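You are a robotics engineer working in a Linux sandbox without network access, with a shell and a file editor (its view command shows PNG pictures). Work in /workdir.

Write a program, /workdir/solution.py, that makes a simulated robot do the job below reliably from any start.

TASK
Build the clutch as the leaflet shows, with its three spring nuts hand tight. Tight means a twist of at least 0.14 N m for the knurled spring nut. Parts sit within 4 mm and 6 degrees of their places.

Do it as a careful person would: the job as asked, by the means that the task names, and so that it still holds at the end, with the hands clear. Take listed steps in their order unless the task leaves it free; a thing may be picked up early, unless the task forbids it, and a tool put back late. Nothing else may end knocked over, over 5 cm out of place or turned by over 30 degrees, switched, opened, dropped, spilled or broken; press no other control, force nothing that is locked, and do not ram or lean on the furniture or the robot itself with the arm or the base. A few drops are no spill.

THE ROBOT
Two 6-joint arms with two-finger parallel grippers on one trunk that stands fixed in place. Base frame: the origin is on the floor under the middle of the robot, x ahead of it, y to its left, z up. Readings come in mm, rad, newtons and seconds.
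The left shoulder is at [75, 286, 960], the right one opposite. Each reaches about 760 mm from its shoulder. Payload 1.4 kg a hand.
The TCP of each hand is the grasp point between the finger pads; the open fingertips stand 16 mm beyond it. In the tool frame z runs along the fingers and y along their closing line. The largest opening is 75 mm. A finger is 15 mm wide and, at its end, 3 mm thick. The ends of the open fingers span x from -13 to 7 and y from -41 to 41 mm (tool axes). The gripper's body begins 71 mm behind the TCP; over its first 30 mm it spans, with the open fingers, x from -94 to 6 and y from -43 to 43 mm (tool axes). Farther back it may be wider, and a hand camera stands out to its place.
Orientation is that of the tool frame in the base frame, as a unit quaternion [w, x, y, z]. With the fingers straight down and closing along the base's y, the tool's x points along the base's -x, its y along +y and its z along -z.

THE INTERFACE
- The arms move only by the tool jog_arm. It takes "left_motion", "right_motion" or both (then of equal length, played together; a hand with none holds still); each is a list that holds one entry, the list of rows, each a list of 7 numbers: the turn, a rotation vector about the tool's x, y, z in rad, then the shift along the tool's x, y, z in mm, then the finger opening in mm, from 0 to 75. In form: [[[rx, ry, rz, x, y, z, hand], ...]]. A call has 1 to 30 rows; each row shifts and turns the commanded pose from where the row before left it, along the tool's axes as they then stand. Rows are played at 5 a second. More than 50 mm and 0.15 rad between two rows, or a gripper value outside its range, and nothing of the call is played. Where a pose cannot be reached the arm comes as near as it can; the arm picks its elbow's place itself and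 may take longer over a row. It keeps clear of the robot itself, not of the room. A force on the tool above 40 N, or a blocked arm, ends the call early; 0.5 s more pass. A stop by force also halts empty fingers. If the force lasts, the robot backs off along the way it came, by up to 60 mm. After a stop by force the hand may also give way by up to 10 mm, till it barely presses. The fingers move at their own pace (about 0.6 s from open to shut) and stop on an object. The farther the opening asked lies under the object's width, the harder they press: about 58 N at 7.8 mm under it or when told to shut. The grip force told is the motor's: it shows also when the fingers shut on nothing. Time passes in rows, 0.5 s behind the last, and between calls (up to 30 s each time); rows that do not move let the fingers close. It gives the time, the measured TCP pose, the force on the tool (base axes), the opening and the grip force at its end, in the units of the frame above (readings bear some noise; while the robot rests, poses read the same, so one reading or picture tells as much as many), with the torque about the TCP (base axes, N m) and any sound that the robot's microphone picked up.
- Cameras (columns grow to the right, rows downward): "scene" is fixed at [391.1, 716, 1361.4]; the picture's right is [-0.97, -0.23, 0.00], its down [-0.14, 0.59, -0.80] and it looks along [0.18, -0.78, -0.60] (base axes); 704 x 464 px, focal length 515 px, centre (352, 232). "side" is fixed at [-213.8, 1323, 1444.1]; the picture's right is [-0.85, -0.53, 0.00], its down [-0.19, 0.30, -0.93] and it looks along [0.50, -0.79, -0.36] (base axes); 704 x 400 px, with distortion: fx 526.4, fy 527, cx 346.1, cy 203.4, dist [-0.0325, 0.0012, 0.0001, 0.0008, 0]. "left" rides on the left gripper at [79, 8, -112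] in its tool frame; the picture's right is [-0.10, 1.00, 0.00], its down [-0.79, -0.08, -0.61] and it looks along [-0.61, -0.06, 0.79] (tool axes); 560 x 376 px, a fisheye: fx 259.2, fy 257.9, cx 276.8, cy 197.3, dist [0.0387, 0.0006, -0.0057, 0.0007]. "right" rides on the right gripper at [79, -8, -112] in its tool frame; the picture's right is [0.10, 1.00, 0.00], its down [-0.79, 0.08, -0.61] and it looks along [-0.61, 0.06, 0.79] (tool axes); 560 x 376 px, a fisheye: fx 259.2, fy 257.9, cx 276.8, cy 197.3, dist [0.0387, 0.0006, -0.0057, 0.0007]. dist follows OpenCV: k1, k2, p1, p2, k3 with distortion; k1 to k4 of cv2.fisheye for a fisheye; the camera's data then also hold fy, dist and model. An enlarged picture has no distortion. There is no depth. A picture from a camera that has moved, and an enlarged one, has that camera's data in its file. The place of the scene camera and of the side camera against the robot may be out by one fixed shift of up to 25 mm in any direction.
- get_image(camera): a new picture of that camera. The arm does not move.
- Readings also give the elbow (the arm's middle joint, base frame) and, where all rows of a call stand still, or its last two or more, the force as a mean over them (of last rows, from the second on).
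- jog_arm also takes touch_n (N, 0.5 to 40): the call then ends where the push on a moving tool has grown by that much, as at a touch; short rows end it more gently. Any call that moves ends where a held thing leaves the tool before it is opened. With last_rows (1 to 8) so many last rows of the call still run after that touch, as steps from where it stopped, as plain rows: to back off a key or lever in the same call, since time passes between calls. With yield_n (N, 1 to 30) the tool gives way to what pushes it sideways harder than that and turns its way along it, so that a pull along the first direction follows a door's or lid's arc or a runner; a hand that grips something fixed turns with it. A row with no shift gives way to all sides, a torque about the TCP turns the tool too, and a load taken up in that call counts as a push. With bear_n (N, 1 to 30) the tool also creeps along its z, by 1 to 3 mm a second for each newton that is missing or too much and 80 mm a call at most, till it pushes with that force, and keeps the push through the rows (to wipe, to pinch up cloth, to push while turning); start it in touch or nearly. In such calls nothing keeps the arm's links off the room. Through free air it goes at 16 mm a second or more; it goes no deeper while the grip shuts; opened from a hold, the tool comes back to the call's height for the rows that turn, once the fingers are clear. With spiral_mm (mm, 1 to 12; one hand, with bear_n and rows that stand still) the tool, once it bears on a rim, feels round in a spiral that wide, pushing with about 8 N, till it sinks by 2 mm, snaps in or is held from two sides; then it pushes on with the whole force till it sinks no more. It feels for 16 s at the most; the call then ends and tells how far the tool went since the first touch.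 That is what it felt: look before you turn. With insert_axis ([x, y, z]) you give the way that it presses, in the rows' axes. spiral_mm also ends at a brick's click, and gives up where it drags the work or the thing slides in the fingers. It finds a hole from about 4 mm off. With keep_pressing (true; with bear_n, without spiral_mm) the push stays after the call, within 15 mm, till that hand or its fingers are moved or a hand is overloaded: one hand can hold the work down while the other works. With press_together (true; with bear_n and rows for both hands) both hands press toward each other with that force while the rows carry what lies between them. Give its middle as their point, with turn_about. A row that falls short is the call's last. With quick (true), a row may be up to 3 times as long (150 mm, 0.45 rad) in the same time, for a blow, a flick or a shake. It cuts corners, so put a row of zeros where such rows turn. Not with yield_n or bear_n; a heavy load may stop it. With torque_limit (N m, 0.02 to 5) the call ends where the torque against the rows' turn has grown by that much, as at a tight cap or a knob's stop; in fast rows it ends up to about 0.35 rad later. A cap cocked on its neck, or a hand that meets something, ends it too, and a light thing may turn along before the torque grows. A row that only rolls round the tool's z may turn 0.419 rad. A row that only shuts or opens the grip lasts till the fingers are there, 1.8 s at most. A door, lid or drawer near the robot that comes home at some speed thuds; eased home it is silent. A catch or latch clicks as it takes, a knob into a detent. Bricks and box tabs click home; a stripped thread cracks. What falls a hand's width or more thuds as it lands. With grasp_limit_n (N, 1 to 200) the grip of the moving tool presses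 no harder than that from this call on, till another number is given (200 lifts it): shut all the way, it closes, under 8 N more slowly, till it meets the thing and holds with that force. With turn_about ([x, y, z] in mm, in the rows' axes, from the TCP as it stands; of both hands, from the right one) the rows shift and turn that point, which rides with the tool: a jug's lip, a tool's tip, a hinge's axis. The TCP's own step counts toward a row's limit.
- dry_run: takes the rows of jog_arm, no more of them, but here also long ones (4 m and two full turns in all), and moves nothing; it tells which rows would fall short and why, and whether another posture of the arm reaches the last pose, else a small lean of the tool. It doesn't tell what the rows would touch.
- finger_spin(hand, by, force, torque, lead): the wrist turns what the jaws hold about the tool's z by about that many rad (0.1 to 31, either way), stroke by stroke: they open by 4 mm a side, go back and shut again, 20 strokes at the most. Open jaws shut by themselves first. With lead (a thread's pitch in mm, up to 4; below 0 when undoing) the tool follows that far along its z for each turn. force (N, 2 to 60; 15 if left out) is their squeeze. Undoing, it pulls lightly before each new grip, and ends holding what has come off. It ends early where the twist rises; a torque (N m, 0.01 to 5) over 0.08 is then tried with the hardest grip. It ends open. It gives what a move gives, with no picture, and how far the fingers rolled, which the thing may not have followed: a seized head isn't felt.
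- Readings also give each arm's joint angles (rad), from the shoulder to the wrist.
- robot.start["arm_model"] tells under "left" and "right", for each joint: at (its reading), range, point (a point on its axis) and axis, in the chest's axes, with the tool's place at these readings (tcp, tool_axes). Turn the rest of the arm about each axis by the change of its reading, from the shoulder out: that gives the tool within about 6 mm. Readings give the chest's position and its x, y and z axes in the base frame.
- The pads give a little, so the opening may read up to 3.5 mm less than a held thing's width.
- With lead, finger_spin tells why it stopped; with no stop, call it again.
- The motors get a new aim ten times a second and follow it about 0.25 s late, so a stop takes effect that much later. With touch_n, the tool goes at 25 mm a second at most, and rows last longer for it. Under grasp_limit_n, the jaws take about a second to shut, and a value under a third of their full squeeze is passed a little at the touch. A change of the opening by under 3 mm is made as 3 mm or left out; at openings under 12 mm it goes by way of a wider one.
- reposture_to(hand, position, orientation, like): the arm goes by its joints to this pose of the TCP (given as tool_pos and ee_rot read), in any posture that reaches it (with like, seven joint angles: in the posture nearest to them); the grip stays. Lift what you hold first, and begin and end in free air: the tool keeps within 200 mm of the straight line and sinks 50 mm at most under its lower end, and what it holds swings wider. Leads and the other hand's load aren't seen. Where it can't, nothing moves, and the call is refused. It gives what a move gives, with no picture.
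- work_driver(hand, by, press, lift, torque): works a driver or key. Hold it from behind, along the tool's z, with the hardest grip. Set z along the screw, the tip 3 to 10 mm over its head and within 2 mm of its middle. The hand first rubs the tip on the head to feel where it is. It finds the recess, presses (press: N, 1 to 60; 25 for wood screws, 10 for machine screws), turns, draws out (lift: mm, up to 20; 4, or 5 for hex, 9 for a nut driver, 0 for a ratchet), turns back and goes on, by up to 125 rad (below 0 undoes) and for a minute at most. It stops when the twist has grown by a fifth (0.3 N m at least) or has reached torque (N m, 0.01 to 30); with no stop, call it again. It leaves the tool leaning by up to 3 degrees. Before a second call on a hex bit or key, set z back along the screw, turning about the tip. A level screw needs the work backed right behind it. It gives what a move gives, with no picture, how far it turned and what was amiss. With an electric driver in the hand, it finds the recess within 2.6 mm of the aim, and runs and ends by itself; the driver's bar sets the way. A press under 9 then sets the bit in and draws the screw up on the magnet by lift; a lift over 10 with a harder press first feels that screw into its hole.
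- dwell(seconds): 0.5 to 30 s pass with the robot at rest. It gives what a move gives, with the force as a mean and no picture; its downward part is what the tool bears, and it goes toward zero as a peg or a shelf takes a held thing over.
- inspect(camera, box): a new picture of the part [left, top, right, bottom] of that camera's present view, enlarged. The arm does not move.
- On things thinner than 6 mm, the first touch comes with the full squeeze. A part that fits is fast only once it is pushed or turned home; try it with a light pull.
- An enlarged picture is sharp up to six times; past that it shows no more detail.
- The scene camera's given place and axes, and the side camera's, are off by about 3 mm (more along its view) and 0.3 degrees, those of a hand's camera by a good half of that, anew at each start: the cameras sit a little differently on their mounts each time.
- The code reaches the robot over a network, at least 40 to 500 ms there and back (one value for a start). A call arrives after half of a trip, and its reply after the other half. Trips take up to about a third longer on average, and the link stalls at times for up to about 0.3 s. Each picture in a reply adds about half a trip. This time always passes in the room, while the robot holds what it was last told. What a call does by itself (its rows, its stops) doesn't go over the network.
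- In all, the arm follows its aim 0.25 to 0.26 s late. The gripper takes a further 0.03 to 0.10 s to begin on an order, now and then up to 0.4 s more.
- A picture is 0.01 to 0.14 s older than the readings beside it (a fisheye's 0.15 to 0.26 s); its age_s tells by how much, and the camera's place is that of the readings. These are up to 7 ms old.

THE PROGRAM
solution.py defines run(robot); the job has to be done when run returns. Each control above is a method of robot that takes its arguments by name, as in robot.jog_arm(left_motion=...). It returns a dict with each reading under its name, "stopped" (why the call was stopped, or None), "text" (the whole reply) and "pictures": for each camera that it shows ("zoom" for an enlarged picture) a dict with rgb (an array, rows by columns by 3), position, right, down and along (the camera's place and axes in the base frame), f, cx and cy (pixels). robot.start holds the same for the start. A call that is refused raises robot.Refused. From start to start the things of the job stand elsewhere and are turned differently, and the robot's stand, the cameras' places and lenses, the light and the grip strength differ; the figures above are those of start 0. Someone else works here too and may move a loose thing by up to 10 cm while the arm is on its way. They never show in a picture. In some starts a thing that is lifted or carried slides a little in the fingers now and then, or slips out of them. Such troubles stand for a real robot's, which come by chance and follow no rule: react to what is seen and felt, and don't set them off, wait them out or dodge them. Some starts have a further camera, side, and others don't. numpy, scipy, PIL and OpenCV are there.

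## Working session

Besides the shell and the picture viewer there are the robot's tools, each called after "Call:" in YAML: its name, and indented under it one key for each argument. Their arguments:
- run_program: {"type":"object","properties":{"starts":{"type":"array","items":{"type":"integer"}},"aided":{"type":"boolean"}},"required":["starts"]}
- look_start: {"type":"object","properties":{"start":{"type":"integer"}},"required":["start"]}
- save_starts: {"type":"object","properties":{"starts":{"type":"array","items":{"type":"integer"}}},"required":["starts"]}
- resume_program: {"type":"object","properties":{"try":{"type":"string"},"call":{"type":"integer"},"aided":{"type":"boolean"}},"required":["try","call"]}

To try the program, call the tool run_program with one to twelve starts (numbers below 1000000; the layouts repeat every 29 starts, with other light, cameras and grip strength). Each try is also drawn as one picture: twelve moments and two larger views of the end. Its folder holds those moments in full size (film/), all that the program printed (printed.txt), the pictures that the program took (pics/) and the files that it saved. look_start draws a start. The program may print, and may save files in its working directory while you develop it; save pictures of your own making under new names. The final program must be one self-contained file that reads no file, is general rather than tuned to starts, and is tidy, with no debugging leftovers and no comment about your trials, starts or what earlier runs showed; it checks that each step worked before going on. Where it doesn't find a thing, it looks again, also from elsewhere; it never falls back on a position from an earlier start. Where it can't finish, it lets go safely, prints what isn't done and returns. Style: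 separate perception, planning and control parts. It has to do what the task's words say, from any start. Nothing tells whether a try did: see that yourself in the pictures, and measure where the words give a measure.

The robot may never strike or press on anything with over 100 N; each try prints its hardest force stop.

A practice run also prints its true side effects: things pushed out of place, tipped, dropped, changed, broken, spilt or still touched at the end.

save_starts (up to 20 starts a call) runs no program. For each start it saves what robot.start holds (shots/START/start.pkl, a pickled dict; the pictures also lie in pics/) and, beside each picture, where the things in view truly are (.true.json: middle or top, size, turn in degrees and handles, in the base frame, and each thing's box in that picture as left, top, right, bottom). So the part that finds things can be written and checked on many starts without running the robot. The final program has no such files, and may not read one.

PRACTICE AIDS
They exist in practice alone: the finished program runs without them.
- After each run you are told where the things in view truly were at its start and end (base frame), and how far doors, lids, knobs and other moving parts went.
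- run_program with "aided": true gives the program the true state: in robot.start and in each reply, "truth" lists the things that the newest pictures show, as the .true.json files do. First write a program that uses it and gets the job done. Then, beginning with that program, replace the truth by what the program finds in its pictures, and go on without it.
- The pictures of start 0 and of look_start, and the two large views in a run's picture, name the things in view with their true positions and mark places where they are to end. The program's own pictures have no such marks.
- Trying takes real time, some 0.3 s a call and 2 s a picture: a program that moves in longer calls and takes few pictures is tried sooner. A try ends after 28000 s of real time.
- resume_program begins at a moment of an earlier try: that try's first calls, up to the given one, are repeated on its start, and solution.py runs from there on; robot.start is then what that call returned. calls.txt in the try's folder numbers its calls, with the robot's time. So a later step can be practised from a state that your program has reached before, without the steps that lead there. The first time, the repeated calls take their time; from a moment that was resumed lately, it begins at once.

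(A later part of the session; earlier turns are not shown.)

View /workdir/tmp/m.png

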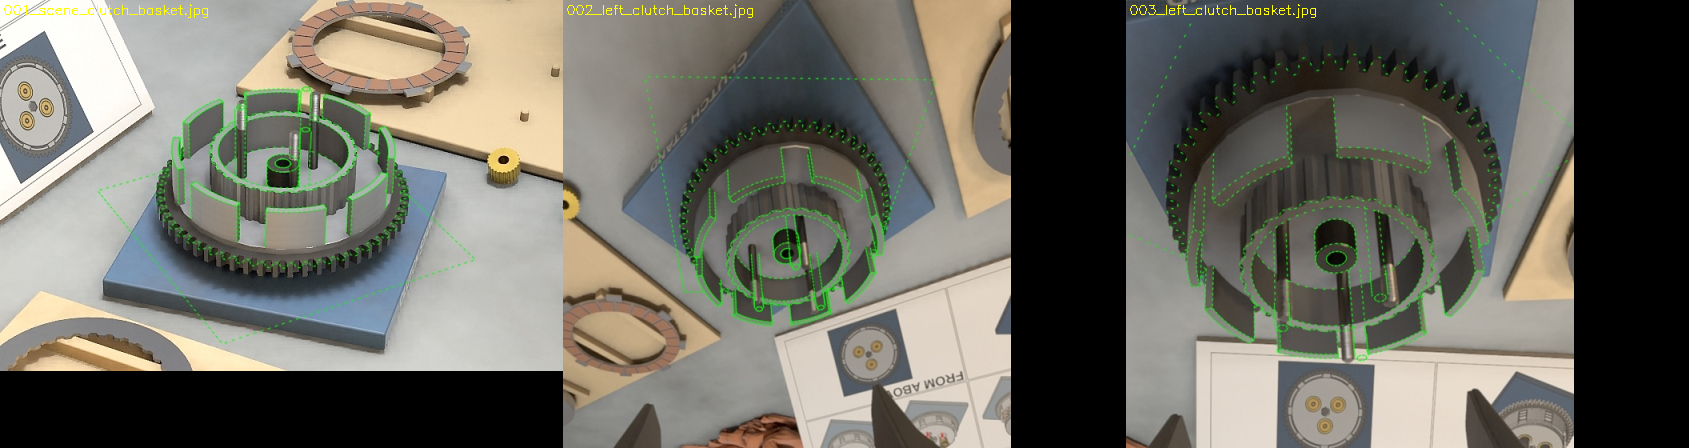

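```bash
cd /workdir && ls && wc -l src/*.py
```

```text
L
S
T
__pycache__
bak
build.py
chk.py
dev.py
dev0.py
ed.py
g1.py
g2.py
g3.py
g4.py
g5.py
g6.py
g7.py
j1.py
kin.py
mont.py
pfit.py
pics
r1.py
runs
shots
solution.py
src
start0
t1.py
t2.py
t3.py
t4.py
t5.py
tmp
tr.py
vis0.py
   113 src/a_geom.py
   492 src/b_shapes.py
   281 src/c_vision.py
   276 src/d_arm.py
   418 src/e_world.py
   372 src/f_plan.py
   325 src/g_control.py
   296 src/h_look.py
   285 src/i_work.py
   186 src/j_job.py
  3044 total
```

```bash
cd /workdir && cat src/h_look.py
```

```text
from g_control import *


# ======================================================================================
# CONTROL 2: going to look
# ======================================================================================
BENCH = np.array([600.0, 0.0, TABLE_Z]), (220, 300)
TRAY_ASIDE = 255.0
FAINT_MATCH = 0.04


def disc(centre, radius, heights=(0.0,)):
    return np.array([centre + polar(radius, a, z) for a in np.arange(12) * np.pi / 6 for z in heights])


def at_home(pose, seat):
    return pose is not None and norm(pose[:2, 3] - seat[:2, 3]) < 3 and abs(pose[2, 3] - seat[2, 3]) < 2.2 \
        and tilt_of(pose) < rad(4)


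class Scout:
    def __init__(self, rig, world):
        self.rig, self.world = rig, world

    def look_from(self, arm, target, radius, distance, elevation_deg=90.0, aside_deg=0.0):
        """Bring a hand's camera over a target, or toward the arm's own base and aside from there."""
        wished = sightline(arm.azimuth_of(target) + np.pi + rad(aside_deg), rad(elevation_deg))
        for factor in (1.0, 1.6):
            pose = viewpoint(arm, target, radius, wished, factor * distance)
            if pose is not None:
                return arm.travel(pose)
        raise Trouble(f"the {arm.name} hand has no place to look from")

    def basket_view(self, camera, padding=6.0):
        return self.rig.zoom(camera, disc(self.world.basket[:3, 3], 68, (35, 95)), padding)

    def find_basket(self):
        for camera in ("scene", "right", "left", "side"):
            if camera in self.rig.arms:
                self.look_from(self.rig.arms[camera], BENCH[0], 200, 400, 65)
            elif camera not in self.rig.fixed:
                continue
            for guess in scan(self.rig.picture(camera), BASKET, *BENCH, rad(np.arange(0, 90, 10)), count=4):
                if self.find_basket_near(camera, guess[:3, 3], 24):
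                    return
        raise Trouble("the basket was not found")

    def find_basket_near(self, camera, centre, reach):
        """The basket's stand is square: its studs tell how it is turned, or else how it stood before."""
        world, view = self.world, self.rig.zoom(camera, disc(centre, 86 + reach, (0, 90)), 5)
        if view is None:
            return False
        guess = scan(view, BASKET, centre, (reach, reach), rad(np.arange(0, 90, 3)), count=1)[0]
        guesses = [turned(guess, i * np.pi / 2 * UP) for i in range(4)]
        if any(shape is PRESSURE for shape, _ in world.built):
            guesses = [min(guesses, key=lambda pose: abs(wrap(yaw_of(pose) - yaw_of(world.basket))))]
        return world.discover(view, BASKET, guesses, 0.45)

    def check_basket(self):
        """Find the basket anew if it is no longer where it was."""
        centre = self.world.basket[:3, 3] * [1, 1, 0] + TABLE_Z * UP
        arm = self.nearest_arm(centre)
        self.look_from(arm, centre + 50 * UP, 110, 300, 65)
        if not self.world.sight(self.basket_view(arm.name, 20), BASKET) and not self.find_basket_near(arm.name, centre, 60):
            for arm in self.rig.arms.values():
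                arm.park()
            self.find_basket()

    def calibrate(self, arm):
        """Learn an arm's errors from the basket, seen from several sides."""
        seen = 0
        for distance, elevation, aside in ((330, 65, 0), (260, 50, 40), (250, 45, -35), (300, 75, 0), (280, 55, 15)):
            self.look_from(arm, self.world.basket[:3, 3] + 50 * UP, 80, distance, elevation, aside)
            seen += bool(self.world.sight(self.basket_view(arm.name, 8 if seen else 45), BASKET))
            if seen == 3:
                return
        raise Trouble(f"the {arm.name} hand does not see the basket")

    def find_tray(self, tray, arm):
        centre = self.world.basket[:3, 3] + [0, TRAY_ASIDE * np.sign(arm.kinematics.base[1]), 0]
        for distance, aside in ((400, 0), (450, 30), (450, -30)):
            self.look_from(arm, centre - [20, 0, 0], 185, distance, 90 - abs(aside), 3 * aside)
            view = self.rig.zoom(arm.name, disc(centre, 215), 0)
            guesses = scan(view, tray, centre, (90, 90), rad(np.arange(-15, 16, 2.5)), count=2)
            if self.world.discover(view, tray, guesses, 0.4):
                return view
        raise Trouble(f"the {tray.name} was not found")

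    def examine(self, arm, centre, radius):
        """Bring the map up to date around a centre; what is new in a wide view is identified in a close one."""
        world, view = self.world, self.rig.zoom(arm.name, disc(centre, radius + 20), 0)
        if view is None:
            return
        for tray in (PARTS_TRAY, PLATE_TRAY):
            if tray in world.fixtures and norm((self.rig.estimator.pose(tray.name)[:3, 3] - centre)[:2]) < radius + 120:
                world.sight(view, tray)
        keep(f"{CALLS[0]:03d}_wide", view, solids=[(s.name, p) for s, p in world.solids()], centre=centre, radius=radius)  # DEV
        world.recheck(view)
        self.find_plates(arm, view, centre, radius)
        self.find_small(arm, view)

    def find_plates(self, arm, view, centre, radius):
        """Identify missing plates on the rails, and then wherever edges show that nothing known explains."""
        world = self.world
        for rest in world.rests():
            if world.missing(PLATES) and view.shows(disc(rest, 56), 0.6):
                self.identify(identify_plate, arm, rest, 80, world.missing(PLATES), 0.6)
        if not world.missing(PLATES):
            return
        rests, misses = plate_rests(world, grid(centre, (radius, radius), 4.0)), 0
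        while world.missing(PLATES) and misses < 3:
            field = world.strange_edges(view, 2.0 * view.scale_at(centre))
            score, pose = max((likeliest_plate(view, field, shape, rests, 7.5) for shape in world.missing(PLATES)),
                              key=lambda match: match[0])
            log("rims", np.round(pose[:3, 3]), score)  # DEV
            if score < FAINT_MATCH:
                return
            rests = rests[np.linalg.norm(rests[:, :3, 3] - pose[:3, 3], axis=1) > 15]
            misses += not self.identify(identify_plate, arm, pose[:3, 3], 80, world.missing(PLATES), 0.6)

    def find_small(self, arm, view):
        """Identify what stands out from the ground; a kind that is not missing needs a better fit."""
        world, tried = self.world, []
        while len(tried) < 16:
            patches = [(point, kinds) for point, kinds in Contrast(view, world).patches()
                       if kinds and view.shows(disc(point, 15)) and all(norm(point - p) > 6 for p in tried)]
            if not patches:
                break
            point, kinds = patches[0]
            tried.append(point)
            kinds = [shape for shape in kinds if world.missing([shape]) or any(t.shape is shape for t in world.loose)]
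            if kinds:
                self.identify(identify_small, arm, point, 36, kinds, 0.45)

    def identify(self, method, arm, point, radius, shapes, least):
        world, view = self.world, self.rig.zoom(arm.name, disc(point, radius), 0)
        if view is not None:
            keep(f"{CALLS[0]:03d}_{method.__name__}", view, solids=[(s.name, p) for s, p in self.world.solids()], point=point, shapes=[s.name for s in shapes])  # DEV
            score, thing = method(world, view, point, shapes)
            log(snap(method.__name__, view, [(thing.shape, thing.pose)] if thing else []), method.__name__, score, thing and thing.shape.name, thing and fpose(thing.pose))  # DEV
            if thing and score > (least if world.missing([thing.shape]) else 0.6):
                world.loose.append(thing)
                return True
        return False

    def nearest_arm(self, point):
        return min(self.rig.arms.values(), key=lambda arm: norm((point - arm.kinematics.base)[:2]))

    def survey(self):
        """Find the basket and the trays, get to know both arms, and map the parts."""
        for arm in self.rig.arms.values():
            self.rig.calibrate_mount(arm)
        self.find_basket()
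        for tray, arm in zip((PLATE_TRAY, PARTS_TRAY), (self.rig.arms["left"], self.rig.arms["right"])):
            arm.other.park()
            self.calibrate(arm)
            self.find_tray(tray, arm)
            self.examine(arm, self.rig.estimator.pose(tray.name)[:3, 3], 170)
        self.search(KINDS, rounds=1)

    def search(self, shapes, near=None, rounds=3):
        """Look over the bench, first near a point if there is one, until no piece of some shapes is missing."""
        world, basket = self.world, self.world.basket[:3, 3]
        parts, plates = (self.rig.estimator.pose(tray.name) for tray in (PARTS_TRAY, PLATE_TRAY))
        stations = [*apply(parts, [(-100, 90, 0), (-100, -80, 0), (70, -80, 0), (70, 90, 0), (-130, 230, 0)]),
                    *apply(plates, [(70, -90, 0), (70, 80, 0), (-100, 80, 0), (-100, -90, 0)]), basket]
        if near is not None:
            spot = np.r_[near[:2], TABLE_Z]
            stations = [spot] + sorted(stations, key=lambda station: norm(station - spot))
        for elevation, aside in ((90, 0), (60, 70), (60, -70))[:rounds]:
            for station in stations:
                if not world.missing(shapes):
                    return
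                log("search", [s.name for s in world.missing(shapes)], np.round(station))  # DEV
                if station is basket:
                    self.search_basket(aside / 3)
                else:
                    self.search_from(self.nearest_arm(station), station, elevation, aside)

    def search_from(self, arm, station, elevation_deg, aside_deg):
        self.look_from(arm, station, 125, 310, elevation_deg, aside_deg)
        if norm(station - self.world.basket[:3, 3]) < 220:
            self.world.sight(self.basket_view(arm.name), BASKET)
        self.examine(arm, station, 130)

    def search_basket(self, aside_deg):
        """Look on and around the basket from both sides and from the front, as it hides what lies behind it."""
        world, views, centre = self.world, [], self.world.basket[:3, 3]
        for arm, aside in ((self.rig.arms["left"], -45), (self.rig.arms["right"], 45), (self.nearest_arm(centre), 0)):
            arm.other.park()
            self.look_from(arm, centre + 30 * UP, 135, 330, 55, aside + aside_deg)
            view = self.rig.zoom(arm.name, disc(centre, 150, (0, 70)), 0)
            if world.sight(view, BASKET):
                views.append(view)
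                if not world.missing(PLATES):
                    self.find_small(arm, view)
        for shape in world.missing(PLATES) if views else []:
            fit = fallen_plate(world, views, centre, 124, shape)
            [keep(f"fallen{CALLS[0]:03d}_{i}", v, solids=[(s.name, p) for s, p in world.solids()], shape=shape.name, truth=TRUTH[0]) for i, v in enumerate(views)]  # DEV
            log("fallen", [snap("fallen", v, [(shape, fit.pose)], blockers=world.solids()) for v in views], shape.name, fit.quality, fit.count, fpose(fit.pose))  # DEV
            if fit.quality > 0.52 and fit.count > 150 and not world.taken(shape, fit.pose):
                world.loose.append(Thing(shape, fit.pose))

    def part_view(self, camera, padding=9.0):
        return self.rig.zoom(camera, self.world.followed.shape.bounds(self.world.part), padding)

    def study(self, thing):
        """Look closely at a thing and its neighbours, and from more sides if it is not plain how it rests."""
        world, arm, middle = self.world, self.nearest_arm(thing.middle), thing.middle
        world.unfollow()
        self.look_from(arm, middle, 60 + thing.shape.radius, 250, 80)
        if world.on_clutch(thing):
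            world.sight(self.basket_view(arm.name), BASKET)
        self.examine(arm, np.r_[middle[:2], TABLE_Z], 60 + thing.shape.radius)
        if thing not in world.loose:
            raise Lost(f"the {thing.shape.name} is no longer where it was", middle)
        world.follow(thing)
        seen = [self.close_look(arm, thing)]
        for aside in (-60, 60, 0):
            if any(seen) and (world.rest_height(thing) is not None or len(seen) > 2):
                break
            self.look_from(arm, middle, 20 + thing.shape.radius, 190, 50 if aside else 38, aside)
            self.sight_fixtures(arm, middle)
            seen.append(self.close_look(arm, thing))
        world.unfollow()
        if not any(seen):
            raise Lost(f"the {thing.shape.name} is not what it seemed", middle)
        world.follow(thing)

    def close_look(self, arm, thing):
        view = self.part_view(arm.name)
        if view:
            self.world.reconsider(view)
        return self.world.sight(view, thing)

    def sight_fixtures(self, arm, point):
        """Tie a hand's camera to the fixtures near a point."""
        view = self.rig.zoom(arm.name, disc(np.r_[point[:2], TABLE_Z], 120), 0)
        for fixture in self.world.fixtures:
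            if norm((self.rig.estimator.pose(fixture.name)[:3, 3] - point)[:2]) < (130 if fixture is BASKET else 230):
                self.world.sight(view, fixture)

    def post_witness(self, arm, tools):
        """Have the other hand's camera watch the basket, clear of an arm that will take some tool poses."""
        witness, target = arm.other, self.world.basket[:3, 3] + 75 * UP
        postures = np.vstack([arm.q, arm.postures(np.array(tools))[0]])
        postures = np.vstack([np.linspace(a, b, 4) for a, b in zip(postures, postures[1:])])
        avoided = np.vstack([arm.kinematics.skeleton(q) for q in postures])
        watching = norm(witness.camera[:3, 3] - target) < 430 and self.rig.register(witness.lens).shows(disc(target, 65))
        if not watching or apart(witness.skeleton, avoided) < ARMS_APART - 10:
            wished = sightline(np.sign(witness.kinematics.base[1]) * rad(100), rad(38))
            pose = viewpoint(witness, target, 75, wished, 290, avoided)
            witness.park() if pose is None else witness.travel(pose)

    def watch(self, arm, cameras=()):
        """Sight the basket and the followed part from an arm's own camera and from others.

        Tell whether both are there, or None if the basket is and the part is hidden."""
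        world, thing, seen = self.world, self.world.followed, set()
        for camera in (arm.name, *cameras):
            lens = self.rig.register(self.rig.arms[camera].lens)
            if camera != arm.name and len(lens.outline(thing.shape, world.part, world.solids(but=thing))[0]) < 50:
                continue
            both = np.vstack([disc(world.basket[:3, 3], 68, (35, 95)), thing.shape.bounds(world.part)])
            view = self.rig.zoom(camera, both, 5)
            if world.sight(view, BASKET):
                close_up = camera == arm.name and thing.shape not in PLATES
                seen.add(world.sight(self.part_view(camera) if close_up else view, thing))
        return None if seen == {None} else True in seen

    def find_seated(self, arm, shape, guesses, least=0.48):
        """A part's pose in the basket's frame, or None; it is looked at from more sides unless it is at the first guess."""
        pose = None
        for aside in (0, 45, -45):
            found = self.fit_seated(arm, shape, guesses, least, aside)
            pose = pose if found is None else found
            if at_home(pose, guesses[0]):
                break
        return pose

    def fit_seated(self, arm, shape, guesses, least, aside_deg):
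        """The pose near one of some guesses at which a part shows best in the hands' cameras."""
        world = self.world
        self.look_from(arm, world.basket[:3, 3] + 60 * UP, 75, 215, 60, aside_deg)
        views = [view for view in map(self.basket_view, self.rig.arms) if world.sight(view, BASKET)]
        if not views:
            return self.check_basket()
        for view in views:
            view.pose = self.rig.estimator.camera(view)
        keep(f"seated{len(world.built)}_{CALLS[0]}", views[0], others=[(v.camera, cv2.imencode('.png', v.rgb)[1], v.pose, v.focal, v.centre) for v in views[1:]], shape=shape.name, guesses=guesses, basket=world.basket, solids=[(s.name, p) for s, p in world.solids()])  # DEV
        covariance = spread([1.5, 1.5, 2.0], [2.5, 2.5, 90 if shape is SPRING else 2.0])
        fits = [refine(views, shape, world.basket @ guess, world.basket @ guess, covariance, world.solids(), WIDE)
                for guess in guesses]
        best = max(fits, key=lambda fit: fit.score + 0.04 * at_home(inv(world.basket) @ fit.pose, guesses[0]))
        log("seated", [snap("seated", v, [(shape, best.pose)], blockers=world.solids()) for v in views], " ".join("%.2f(%.0f,t%.0f)" % (f.quality, f.pose[2, 3] - TABLE_Z, deg(tilt_of(f.pose))) for f in fits), fpose(inv(world.basket) @ best.pose))  # DEV
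        return inv(world.basket) @ best.pose if best.quality > least else None
```

```bash
cd /workdir && cat src/e_world.py
```

```text
from d_arm import *
from dev import *  # DEV


# ======================================================================================
# PERCEPTION 2: what is where on the bench
# ======================================================================================
class Thing:
    def __init__(self, shape, pose):
        self.shape, self.pose = shape, pose
        self.failures, self.failed_picks, self.cramped = 0, [], False

    @property
    def middle(self):
        return self.shape.middle(self.pose)


class World:
    """The fixtures (basket and trays), the loose parts and the parts built in so far."""

    def __init__(self, estimator):
        self.estimator = estimator
        self.fixtures, self.loose, self.built = [], [], []
        self.followed = None

    @property
    def basket(self):
        return self.estimator.pose(BASKET.name)

    @property
    def part(self):
        return self.estimator.pose("part")

    def solids(self, but=None, basket=None):
        """Shapes with their poses, all but one fixture or loose thing."""
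        basket = self.basket if basket is None else basket
        return ([(shape, self.estimator.pose(shape.name)) for shape in self.fixtures if shape is not but]
                + [(shape, basket @ seat) for shape, seat in self.built]
                + [(thing.shape, self.part if thing is self.followed else thing.pose)
                   for thing in self.loose if thing is not but])

    def missing(self, shapes):
        """Those of some shapes of which not every piece is accounted for."""
        known = [thing.shape for thing in self.loose] + [shape for shape, _ in self.built]
        return [shape for shape in shapes if known.count(shape) < LEAFLET.count(shape)]

    def floor(self, points):
        """The height of the bench, tray, stand or clutch under points; rails, pegs and thin walls do not count."""
        heights = np.full(np.shape(points)[:-1], TABLE_Z)
        for shape, pose in self.solids()[:len(self.fixtures) + len(self.built)]:
            local = apply(inv(pose), points)[..., :2]
            r = np.linalg.norm(local, axis=-1)
            tops = [((np.abs(local) < half[:2]).all(-1), middle[2] + half[2]) for middle, half in shape.boxes[:1]]
            tops += [((r0 <= r) & (r < r1), top) for _, r0, r1, _, top, _ in shape.solids if r1 - r0 > 10]
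            for under, top in tops:
                heights = np.maximum(heights, under * (pose[2, 3] + top))
        return heights

    def bench(self):
        """The corners of the part of the bench top that the job has to itself."""
        trays = [self.estimator.pose(shape.name) for shape in self.fixtures if shape is not BASKET]
        return np.vstack([apply(pose, list(itertools.product((-190, 175), (-260, 260), [0]))) for pose in trays])

    def on_bench(self, point):
        corners = self.bench()[:, :2]
        return bool(((corners.min(0) < point[:2]) & (point[:2] < corners.max(0))).all())

    def strange_edges(self, view, blur):
        """The directions of those edges on the bench that nothing known explains."""
        return view.unexplained(self.solids(), blur) * silhouette(view, self.bench() - [12.0, 0, 0])[..., None]

    def taken(self, shape, pose):
        """Whether a piece of a shape is already known to be at a pose."""
        return any(other is shape and norm((known - pose)[:3, 3]) < 5 for other, known in self.solids())

    def on_clutch(self, thing):
        return norm((thing.middle - self.basket[:3, 3])[:2]) < 62.0 + thing.shape.radius / 2

    def lying_on(self, thing):
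        """The loose things that lie on a thing."""
        below = apply(thing.pose, thing.shape.cloud)
        plan, found = cKDTree(below[:, :2]), []
        for other in self.loose:
            above = apply(other.pose, other.shape.cloud)
            gaps, nearest = plan.query(above[:, :2])
            over = gaps < 1.5
            if over.sum() > 10 and np.mean(above[over, 2] - below[nearest[over], 2]) > 1.0:
                found.append(other)
        return [other for other in found if other is not thing]

    def rests(self, but=None):
        """The places on the trays' rails that no part takes up."""
        parts = [(shape, pose) for shape, pose in self.solids(but) if shape not in self.fixtures]
        rests = [p for tray in self.fixtures if tray is not BASKET
                 for p in apply(self.estimator.pose(tray.name), tray.rests)]
        return [p for p in rests if all(norm((p - shape.middle(pose))[:2]) > 66 + shape.radius for shape, pose in parts)]

    def rest_height(self, thing):
        """The height of the floor or rails on which a thing stands level, or None if it lies or leans."""
        floor, most = float(self.floor(thing.middle)), 2.5 if thing.shape in PLATES else 8.0
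        for height in (floor, RAIL_Z)[:1 + (thing.shape in PLATES)]:
            if tilt_of(thing.pose) < rad(most) and abs(thing.pose[2, 3] - height) < 3.0:
                return height
        return None

    def follow(self, thing):
        """Have the filter track a loose thing."""
        self.unfollow()
        height, spin = self.rest_height(thing), 3.0 if thing.shape.period else 0.1
        if height is None:
            covariance = spread(3.0, 0) + spread(0, [5, 5, spin], thing.pose[:3, :3])
        else:
            thing.pose = frame([*thing.pose[:2, 3], height], rot_z(yaw_of(thing.pose)))
            covariance = spread([3, 3, 0.25], [0.2, 0.2, spin])
        self.estimator.track("part", thing.pose, covariance)
        self.followed = thing

    def unfollow(self):
        if self.followed:
            self.followed.pose = self.part
        self.followed = self.estimator.holder = None

    def forget(self, thing):
        if thing is self.followed:
            self.unfollow()
        self.loose = [other for other in self.loose if other is not thing]

    def assume_hanging(self):
        """Take the held plate to hang by its faces from the fingertips."""
        holder = self.estimator.holder
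        below = PAD + 50.0 * unit((-UP @ holder.pose[:3, :3]) * [1, 0, 1])
        self.estimator.track("part", frame(below, rot([np.pi / 2, 0, 0])), spread([8, 1, 8], [2, 10, 2]))
        self.estimator.holder = holder

    def slip(self, shift, turn_deg):
        """The covariance of the followed part's own pose after a slip in the fingers, or a knock."""
        pose = self.estimator.local("part")
        pivot = PAD if self.estimator.holder else self.followed.shape.middle(pose)
        carry = lever(pose[:3, 3] - pivot)
        return carry @ spread(shift, turn_deg) @ carry.T

    def leeway(self, name):
        """How much farther than the filter expects a tracked thing may be off, as a covariance along the room's axes."""
        holder = self.estimator.holder
        if name != "part":
            return spread(6.0, 1.0)
        if not holder:
            return self.slip(3.0, 4.0)
        axes = np.kron(np.eye(2), holder.pose[:3, :3])
        return axes @ self.slip([2.5, 1.0, 2.5], [3, 8, 3]) @ axes.T

    def sight(self, view, thing, least=0.45):
        """Fit a fixture or the followed thing where it is expected in a view, and learn from that.

        Tell whether it is there, or None if too little of it would show."""
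        if view is None:
            return None
        estimator = self.estimator
        name, shape = ("part", thing.shape) if thing is self.followed else (thing.name, thing)
        view.pose, expected, solids = estimator.camera(view), estimator.pose(name), self.solids(but=thing)
        doubt, guesses = estimator.doubt(view, name) + spread(0.3, 0.1 if shape.radius > 30 else 0.5), [expected]
        if shape is SPRING:
            doubt += spread(0, [0, 0, 90], expected[:3, :3])
            guesses += [expected @ frame(R=rot_z(a)) for a in rad([120, -120])]
        fit = locate(view, shape, expected, doubt, solids, guesses, good=0.62)
        if fit.quality < (0.62 if name == "part" else 0.55) and view.camera in estimator.errors:
            wider = locate(view, shape, expected, doubt + self.leeway(name), solids, guesses, good=0.62)
            fit = wider if wider.quality > fit.quality + 0.08 else fit
        seen = fit.quality > least and fit.count > 30
        note = (snap(f"{view.camera}_{shape.name}", view, [(shape, fit.pose)], blockers=solids), view.camera, shape.name.split()[-1], "q", fit.quality, fit.count, "innov", fmt(offset(shape.untwisted(fit.pose, expected), expected)))  # DEV
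        if name == "part": keep(f"{note[0][1:]}_{view.camera}", view, shape=shape.name, pose=fit.pose, expected=expected, doubt=doubt, q=fit.quality, held=estimator.holder and estimator.holder.pose, solids=[(s.name, p) for s, p in solids])  # DEV
        if seen and not estimator.see(view, name, shape, fit, gate=30.0):
            note += ("SLIP %.0f" % estimator.last_surprise,)  # DEV
            if name == "part":
                estimator.loosen(name, self.slip(2.5, 5.0))
            else:
                estimator.distrust(view.camera)
            estimator.see(view, name, shape, fit)
        log(*note, "sur %.0f" % estimator.last_surprise if seen else "UNSEEN")  # DEV
        return seen or (None if len(view.outline(shape, expected, solids)[0]) < 45 else False)

    def reconsider(self, view):
        """Turn the followed thing's pose about its axis, or a nut's end over end, if it then fits a close view better."""
        thing, shape, solids = self.followed, self.followed.shape, self.solids(but=self.followed)
        doubt = self.estimator.doubt(view, "part") + spread(1.0, [2, 2, 6], self.part[:3, :3])
        own = locate(view, shape, self.part, doubt, solids)
        rivals = [NUT.flipped(self.part)] if shape is NUT else shape.rivals(self.part)
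        if own.quality < 0.72 and rivals:
            best = max((locate(view, shape, pose, doubt, solids) for pose in rivals), key=lambda fit: fit.quality)
            log("rivals", shape.name, own.quality, best.quality)  # DEV
            if best.quality > max(own.quality + 0.08, 0.55):
                self.unfollow()
                thing.pose = best.pose
                self.follow(thing)

    def recheck(self, view):
        """Fit the loose things that a view shows anew, and forget those that are no longer there."""
        for thing in list(self.loose):
            edge_on = thing.shape in PLATES and not view.faces(thing.pose)
            if thing is not self.followed and not edge_on and view.shows(thing.shape.bounds(thing.pose), 0.9):
                fit = locate(view, thing.shape, thing.pose, spread([3, 3, 1.5], 2.0), self.solids(but=thing), good=0.6)
                if fit.quality > 0.45:
                    thing.pose = fit.pose
                elif fit.count > 40:
                    log("gone", thing.shape.name, fpose(thing.pose), fit.quality)  # DEV
                    self.forget(thing)

    def discover(self, view, shape, guesses, least):
        """Take up the best of some guesses at a fixture, if it fits well enough."""
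        doubt = self.estimator.doubt(view, guesses[0]) + spread([8, 8, 0.1], [0.01, 0.01, 5])
        best = max((locate(view, shape, guess, doubt, self.solids(shape, guess if shape is BASKET else None), good=0.5)
                    for guess in guesses), key=lambda fit: fit.quality)
        log(snap(f"{view.camera}_{shape.name}", view, [(shape, best.pose)]), "discover", view.camera, shape.name, "q", best.quality, best.count, fpose(best.pose))  # DEV
        if best.quality < least:
            return False
        level = frame([*best.pose[:2, 3], TABLE_Z], rot_z(yaw_of(best.pose)))
        self.estimator.track(shape.name, level, spread([60, 60, 0.01], [0.001, 0.001, 10]))
        self.estimator.see(view, shape.name, shape, best)
        self.fixtures += [shape] * (shape not in self.fixtures)
        return True


def silhouette(view, points):
    """The convex outline of some points as a mask of the view."""
    mask = np.zeros(view.rgb.shape[:2], np.uint8)
    ahead = points[(points - view.eye) @ view.pose[:3, 2] > 5]
    if len(ahead) > 2:
        cv2.fillConvexPoly(mask, cv2.convexHull(np.clip(view.project(ahead), -9999, 9999).astype(np.int32)), 1)
    return mask > 0


def strength(departure):
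    return np.linalg.norm(departure * np.float32([0.25, 1.3, 1.0]), axis=-1)


class Contrast:
    """Where an enlarged view departs from the bare bench and trays, leaving out what is known to stand there.

    Colours are brightness, redness and blueness on a logarithmic scale, with the bench's grey as zero."""

    WOOD = np.float32([0.0, 0.17, -0.285])

    def __init__(self, view, world):
        self.view, self.scale = view, view.scale_at(view.ground(view.size / 2, TRAY_Z))
        r, g, b = np.moveaxis(np.log(cv2.GaussianBlur(view.rgb.astype(np.float32), (0, 0), 1.2) + 6), -1, 0)
        colour = self.colour = np.dstack([g, r - g, b - g])
        known, boards = np.zeros((2, *g.shape), bool)
        for shape, pose in view.blockers:
            known |= np.any([silhouette(view, apply(pose, piece)) for piece in shape.corners[:6]], 0)
        for shape, pose in world.solids():
            pieces = [silhouette(view, apply(pose, piece)) for piece in shape.pieces]
            if isinstance(shape, Tray):
                boards |= pieces[0]
                pieces = pieces[1:len(shape.boxes)]
            known |= np.any(pieces, 0)
        known, bench = self.grown(known, 2.0), silhouette(view, world.bench())
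        self.strength, most = np.full(g.shape, np.inf), 0
        for ground, hue in ((boards, self.WOOD), (bench & ~boards, 0.0)):
            bare = ~self.grown(~ground, 2.0) & ~known
            if bare.sum() > 500:
                typical = np.median(colour[bare], 0)
                if bare.sum() > most:
                    self.colour, most = colour - typical + hue, bare.sum()
                near = self.grown(ground, 3.0) & bench & ~known
                self.strength[near] = np.minimum(self.strength, strength(self.levelled(colour - typical, bare)))[near]
        self.strength[np.isinf(self.strength)] = 0.0

    def grown(self, mask, mm):
        return cv2.distanceTransform((~mask).astype(np.uint8), cv2.DIST_L2, 3) <= mm * self.scale

    def levelled(self, departure, bare):
        """Colours less the slow changes of light and shade on the bare ground."""
        for width, limit in ((30.0, 0.25), (10.0, 0.12)):
            weight = (bare & (np.linalg.norm(departure[..., 1:], axis=2) < limit)).astype(np.float32)[..., None]
            small = cv2.resize(np.dstack([departure * weight, weight]), None, None, 0.2, 0.2, cv2.INTER_AREA)
            total = cv2.GaussianBlur(small, (0, 0), 0.2 * width * self.scale)
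            departure = departure - cv2.resize(total[..., :3] / (total[..., 3:] + 0.01), tuple(self.view.size))
        return departure

    def kinds(self, mask):
        """The small parts that the colours in a mask allow; brass in a highlight is as pale as steel."""
        light, red, blue = self.colour[mask].T
        bluish, brassy = np.mean(blue - red > 0.18), np.mean(blue < np.minimum(-0.5, -2.0 * red))
        glaring, grey = np.mean((light > 0.15) & (red < 0.11)), np.mean((np.abs(red) < 0.12) & (blue > -0.18))
        brass = brassy > 0.15 or glaring > 0.4
        allowed = {SPRING: bluish > 0.15, CUP: brass, NUT: brass, LIFTER: grey > 0.35 and max(bluish, brassy) < 0.15}
        return [shape for shape in allowed if allowed[shape]]

    def patches(self, least=0.11):
        """The spots and possible kinds of the patches that are wide enough to be parts, the most striking first."""
        found = []
        for threshold in (2.5 * least, least):
            wide = self.grown(~self.grown(self.strength < threshold, 2.2), 2.2)
            count, labels = cv2.connectedComponents(wide.view(np.uint8))
            for patch in (labels == i for i in range(1, count)):
                if patch.sum() > 50 * self.scale ** 2 and not any((patch & other).any() for other in found):
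                    found.append(patch)
        found.sort(key=lambda patch: -np.median(self.strength[patch]))
        return [(self.view.ground(np.argwhere(patch).mean(0)[::-1] + 0.5, TRAY_Z + 8), self.kinds(patch))
                for patch in found]

    def support(self, shape, pose):
        """How well the colours bear out a small part: its outline stands out, and the strip around it does not."""
        inside = silhouette(self.view, apply(pose, shape.cloud))
        strip = self.grown(inside, 4.0) & ~self.grown(inside, 1.5)
        if not inside.any() or not strip.any() or shape not in self.kinds(inside):
            return -1.0
        return float(np.mean(self.strength[inside] > 0.14) - np.mean(self.strength[strip] > 0.2))


def rested(world, view, pixel, shape, R):
    """The pose, turned by R, in which a shape rests on the floor with its middle at a pixel."""
    pose = frame(R=R)
    middle, bottom = shape.middle(pose), apply(pose, shape.cloud)[:, 2].min()
    heights = TABLE_Z + np.arange(70.0, -1.0, -1.0)
    floors = world.floor(view.ground(pixel, heights + middle[2] - bottom))
    floor = floors[np.argmax(floors >= heights)]
    return shifted(pose, view.ground(pixel, floor + middle[2] - bottom) - middle)


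LYING = {CUP: 83.0, LIFTER: 73.0, SPRING: 90.0, NUT: 90.0}


def attitudes(shape, level):
    """How a small part may rest (standing, or else lying, leaning or upside down), with the doubt in degrees."""
    spins = [rot_z(a) for a in rad([0, 90, 180, 270])] if shape is SPRING else [np.eye(3)]
    if level:
        return [(spin, 2.0) for spin in spins]
    ways = [(LYING[shape], a) for a in (range(0, 180, 15) if shape is SPRING else range(0, 360, 20))]
    ways += [(22.0, a) for a in range(0, 360, 60)] + [(42.0, a) for a in range(0, 360, 45) if shape is not SPRING]
    ways += [(180.0, 0)] * (shape is not SPRING)
    return [(rot_z(rad(a)) @ rot([0, rad(tilt), 0]) @ spin, 10.0) for tilt, a in ways for spin in spins[::2]]


def identify_small(world, view, point, shapes):
    """The small part that best explains what shows at a point of a close view, with its score."""
    contrast = Contrast(view, world)
    pixel, solids, best = view.project(point), world.solids(), (0.0, None)
    for level in (True, False):
        starts = []
        for shape in shapes:
            for R, doubt in attitudes(shape, level):
                pose, match = slide(view, shape, rested(world, view, pixel, shape, R), 12.0, solids)
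                starts.append((match, shape, rested(world, view, view.project(shape.middle(pose)), shape, R), doubt))
        for shape in shapes:
            for _, _, pose, doubt in sorted((s for s in starts if s[1] is shape), key=lambda s: -s[0])[:2 if level else 5]:
                spin = 90.0 if shape is SPRING else 0.1
                covariance = spread([4, 4, 1.2 + 0.15 * doubt], 0) + spread(0, [doubt, doubt, spin], pose[:3, :3])
                fit = refine([view], shape, pose, pose, covariance, solids, WIDE)
                if fit.quality > 0.4:
                    fit = polish(view, shape, fit, pose, covariance, solids)
                if shape is NUT and not level:
                    other = refine([view], NUT, NUT.flipped(fit.pose), NUT.flipped(pose), covariance, solids)
                    fit = other if other.score > fit.score else fit
                score = fit.score + 0.3 * (contrast.support(shape, fit.pose) - 1) - 0.05 * (not level)
                if fit.count > 30 and score > best[0]:
                    best = score, Thing(shape, fit.pose)
        if best[0] > 0.64:
            break
    return best


def plate_rests(world, spots):
    """The poses in which a plate over each of some spots would come to rest on the known things."""
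    cloud = np.vstack([apply(pose, shape.cloud) for shape, pose in world.solids()])
    rim = np.array([polar(STEEL.radius, a) for a in np.arange(12) * np.pi / 6])
    floors, poses = world.floor(spots[:, None] + rim), []
    for spot, floor, near in zip(spots, floors, cKDTree(cloud[:, :2]).query_ball_point(spots[:, :2], STEEL.radius)):
        pose, points = frame(spot), cloud[near] - spot
        for _ in range(2):
            r = np.linalg.norm(np.linalg.solve(pose[:2, :2], points[:, :2].T), axis=0)
            ground = np.c_[rim[:, :2] @ pose[:2, :2].T, floor - spot[2]]
            faces = ConvexHull(np.vstack([points[(r > 43) & (r < STEEL.radius)], ground, -200 * UP])).equations
            faces = faces[faces[:, 2] > 0.01]
            top = faces[np.argmax(faces[:, 3] / faces[:, 2])]
            pose = frame(spot - top[3] / top[2] * UP, rot(swing(UP, top[:3])))
            if top[2] > 0.97:
                break
        poses.append(pose)
    return np.array(poses)


def likeliest_plate(view, field, shape, rests, step_deg):
    """The score and the pose of the best match of a plate at any of some resting poses."""
    scores, poses = matches(view, field, shape, rests, np.arange(0, shape.period, rad(step_deg)))
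    return scores.max(), poses[scores.argmax()]


def identify_plate(world, view, point, shapes):
    """The ring or plate that best explains what shows around a point of a close view, with its score."""
    best, solids = (0.0, None), world.solids()
    rests, field = plate_rests(world, grid(point, (12, 12), 3.0)), view.unexplained(solids, 2.0 * view.scale_at(point))
    for shape in shapes:
        guess = likeliest_plate(view, field, shape, rests, 4.0 if shape is STEEL else 7.5)[1]
        guesses = [guess] + [guess @ frame(R=rot_z(shape.period * k / 3)) for k in (1, 2) if shape is STEEL]
        leaning = [turned(guess, rad(9) * heading(a)) for a in np.arange(6) * np.pi / 3]
        fit = locate(view, shape, guess, spread([5, 5, 6], [7, 7, 5]), solids, guesses + leaning, good=0.6)
        score = fit.quality - 0.1 * (shape is STEEL)
        likely = view.faces(fit.pose) and world.on_bench(fit.pose[:3, 3]) and not world.taken(shape, fit.pose)
        if likely and fit.count > 100 and score > best[0]:
            best = score, Thing(shape, fit.pose)
    return best


def fallen_plate(world, views, centre, radius, shape):
    """The best fit of a ring or plate that lies or leans somewhere around a centre, in views from several sides."""
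    solids, rests, guesses = world.solids(), plate_rests(world, grid(centre, (radius, radius), 4.0)), []
    for view in views:
        field = world.strange_edges(view, 1.5 * view.scale_at(centre))
        guesses += peaks(*matches(view, field, shape, rests, np.arange(0, shape.period, rad(7.5))), 20, 10.0)
    for kept in (3, 2, 1, 1):
        fits = [refine([view for view in views if view.faces(guess)], shape, guess, guess, spread(5.0, 7.0), solids, WIDE)
                for guess in guesses]
        fits.sort(key=lambda fit: -fit.quality * min(fit.count / 250, 1.0))
        guesses = [pose for fit in fits[:kept] for pose in (fit.pose, *shape.rivals(fit.pose))]
        for fit, angle in itertools.product(fits[:kept], np.arange(6) * np.pi / 3):
            guesses += [turned(fit.pose, rad(8) * heading(angle)), fit.pose @ frame(6.0 * heading(angle))]
    return fits[0]
```

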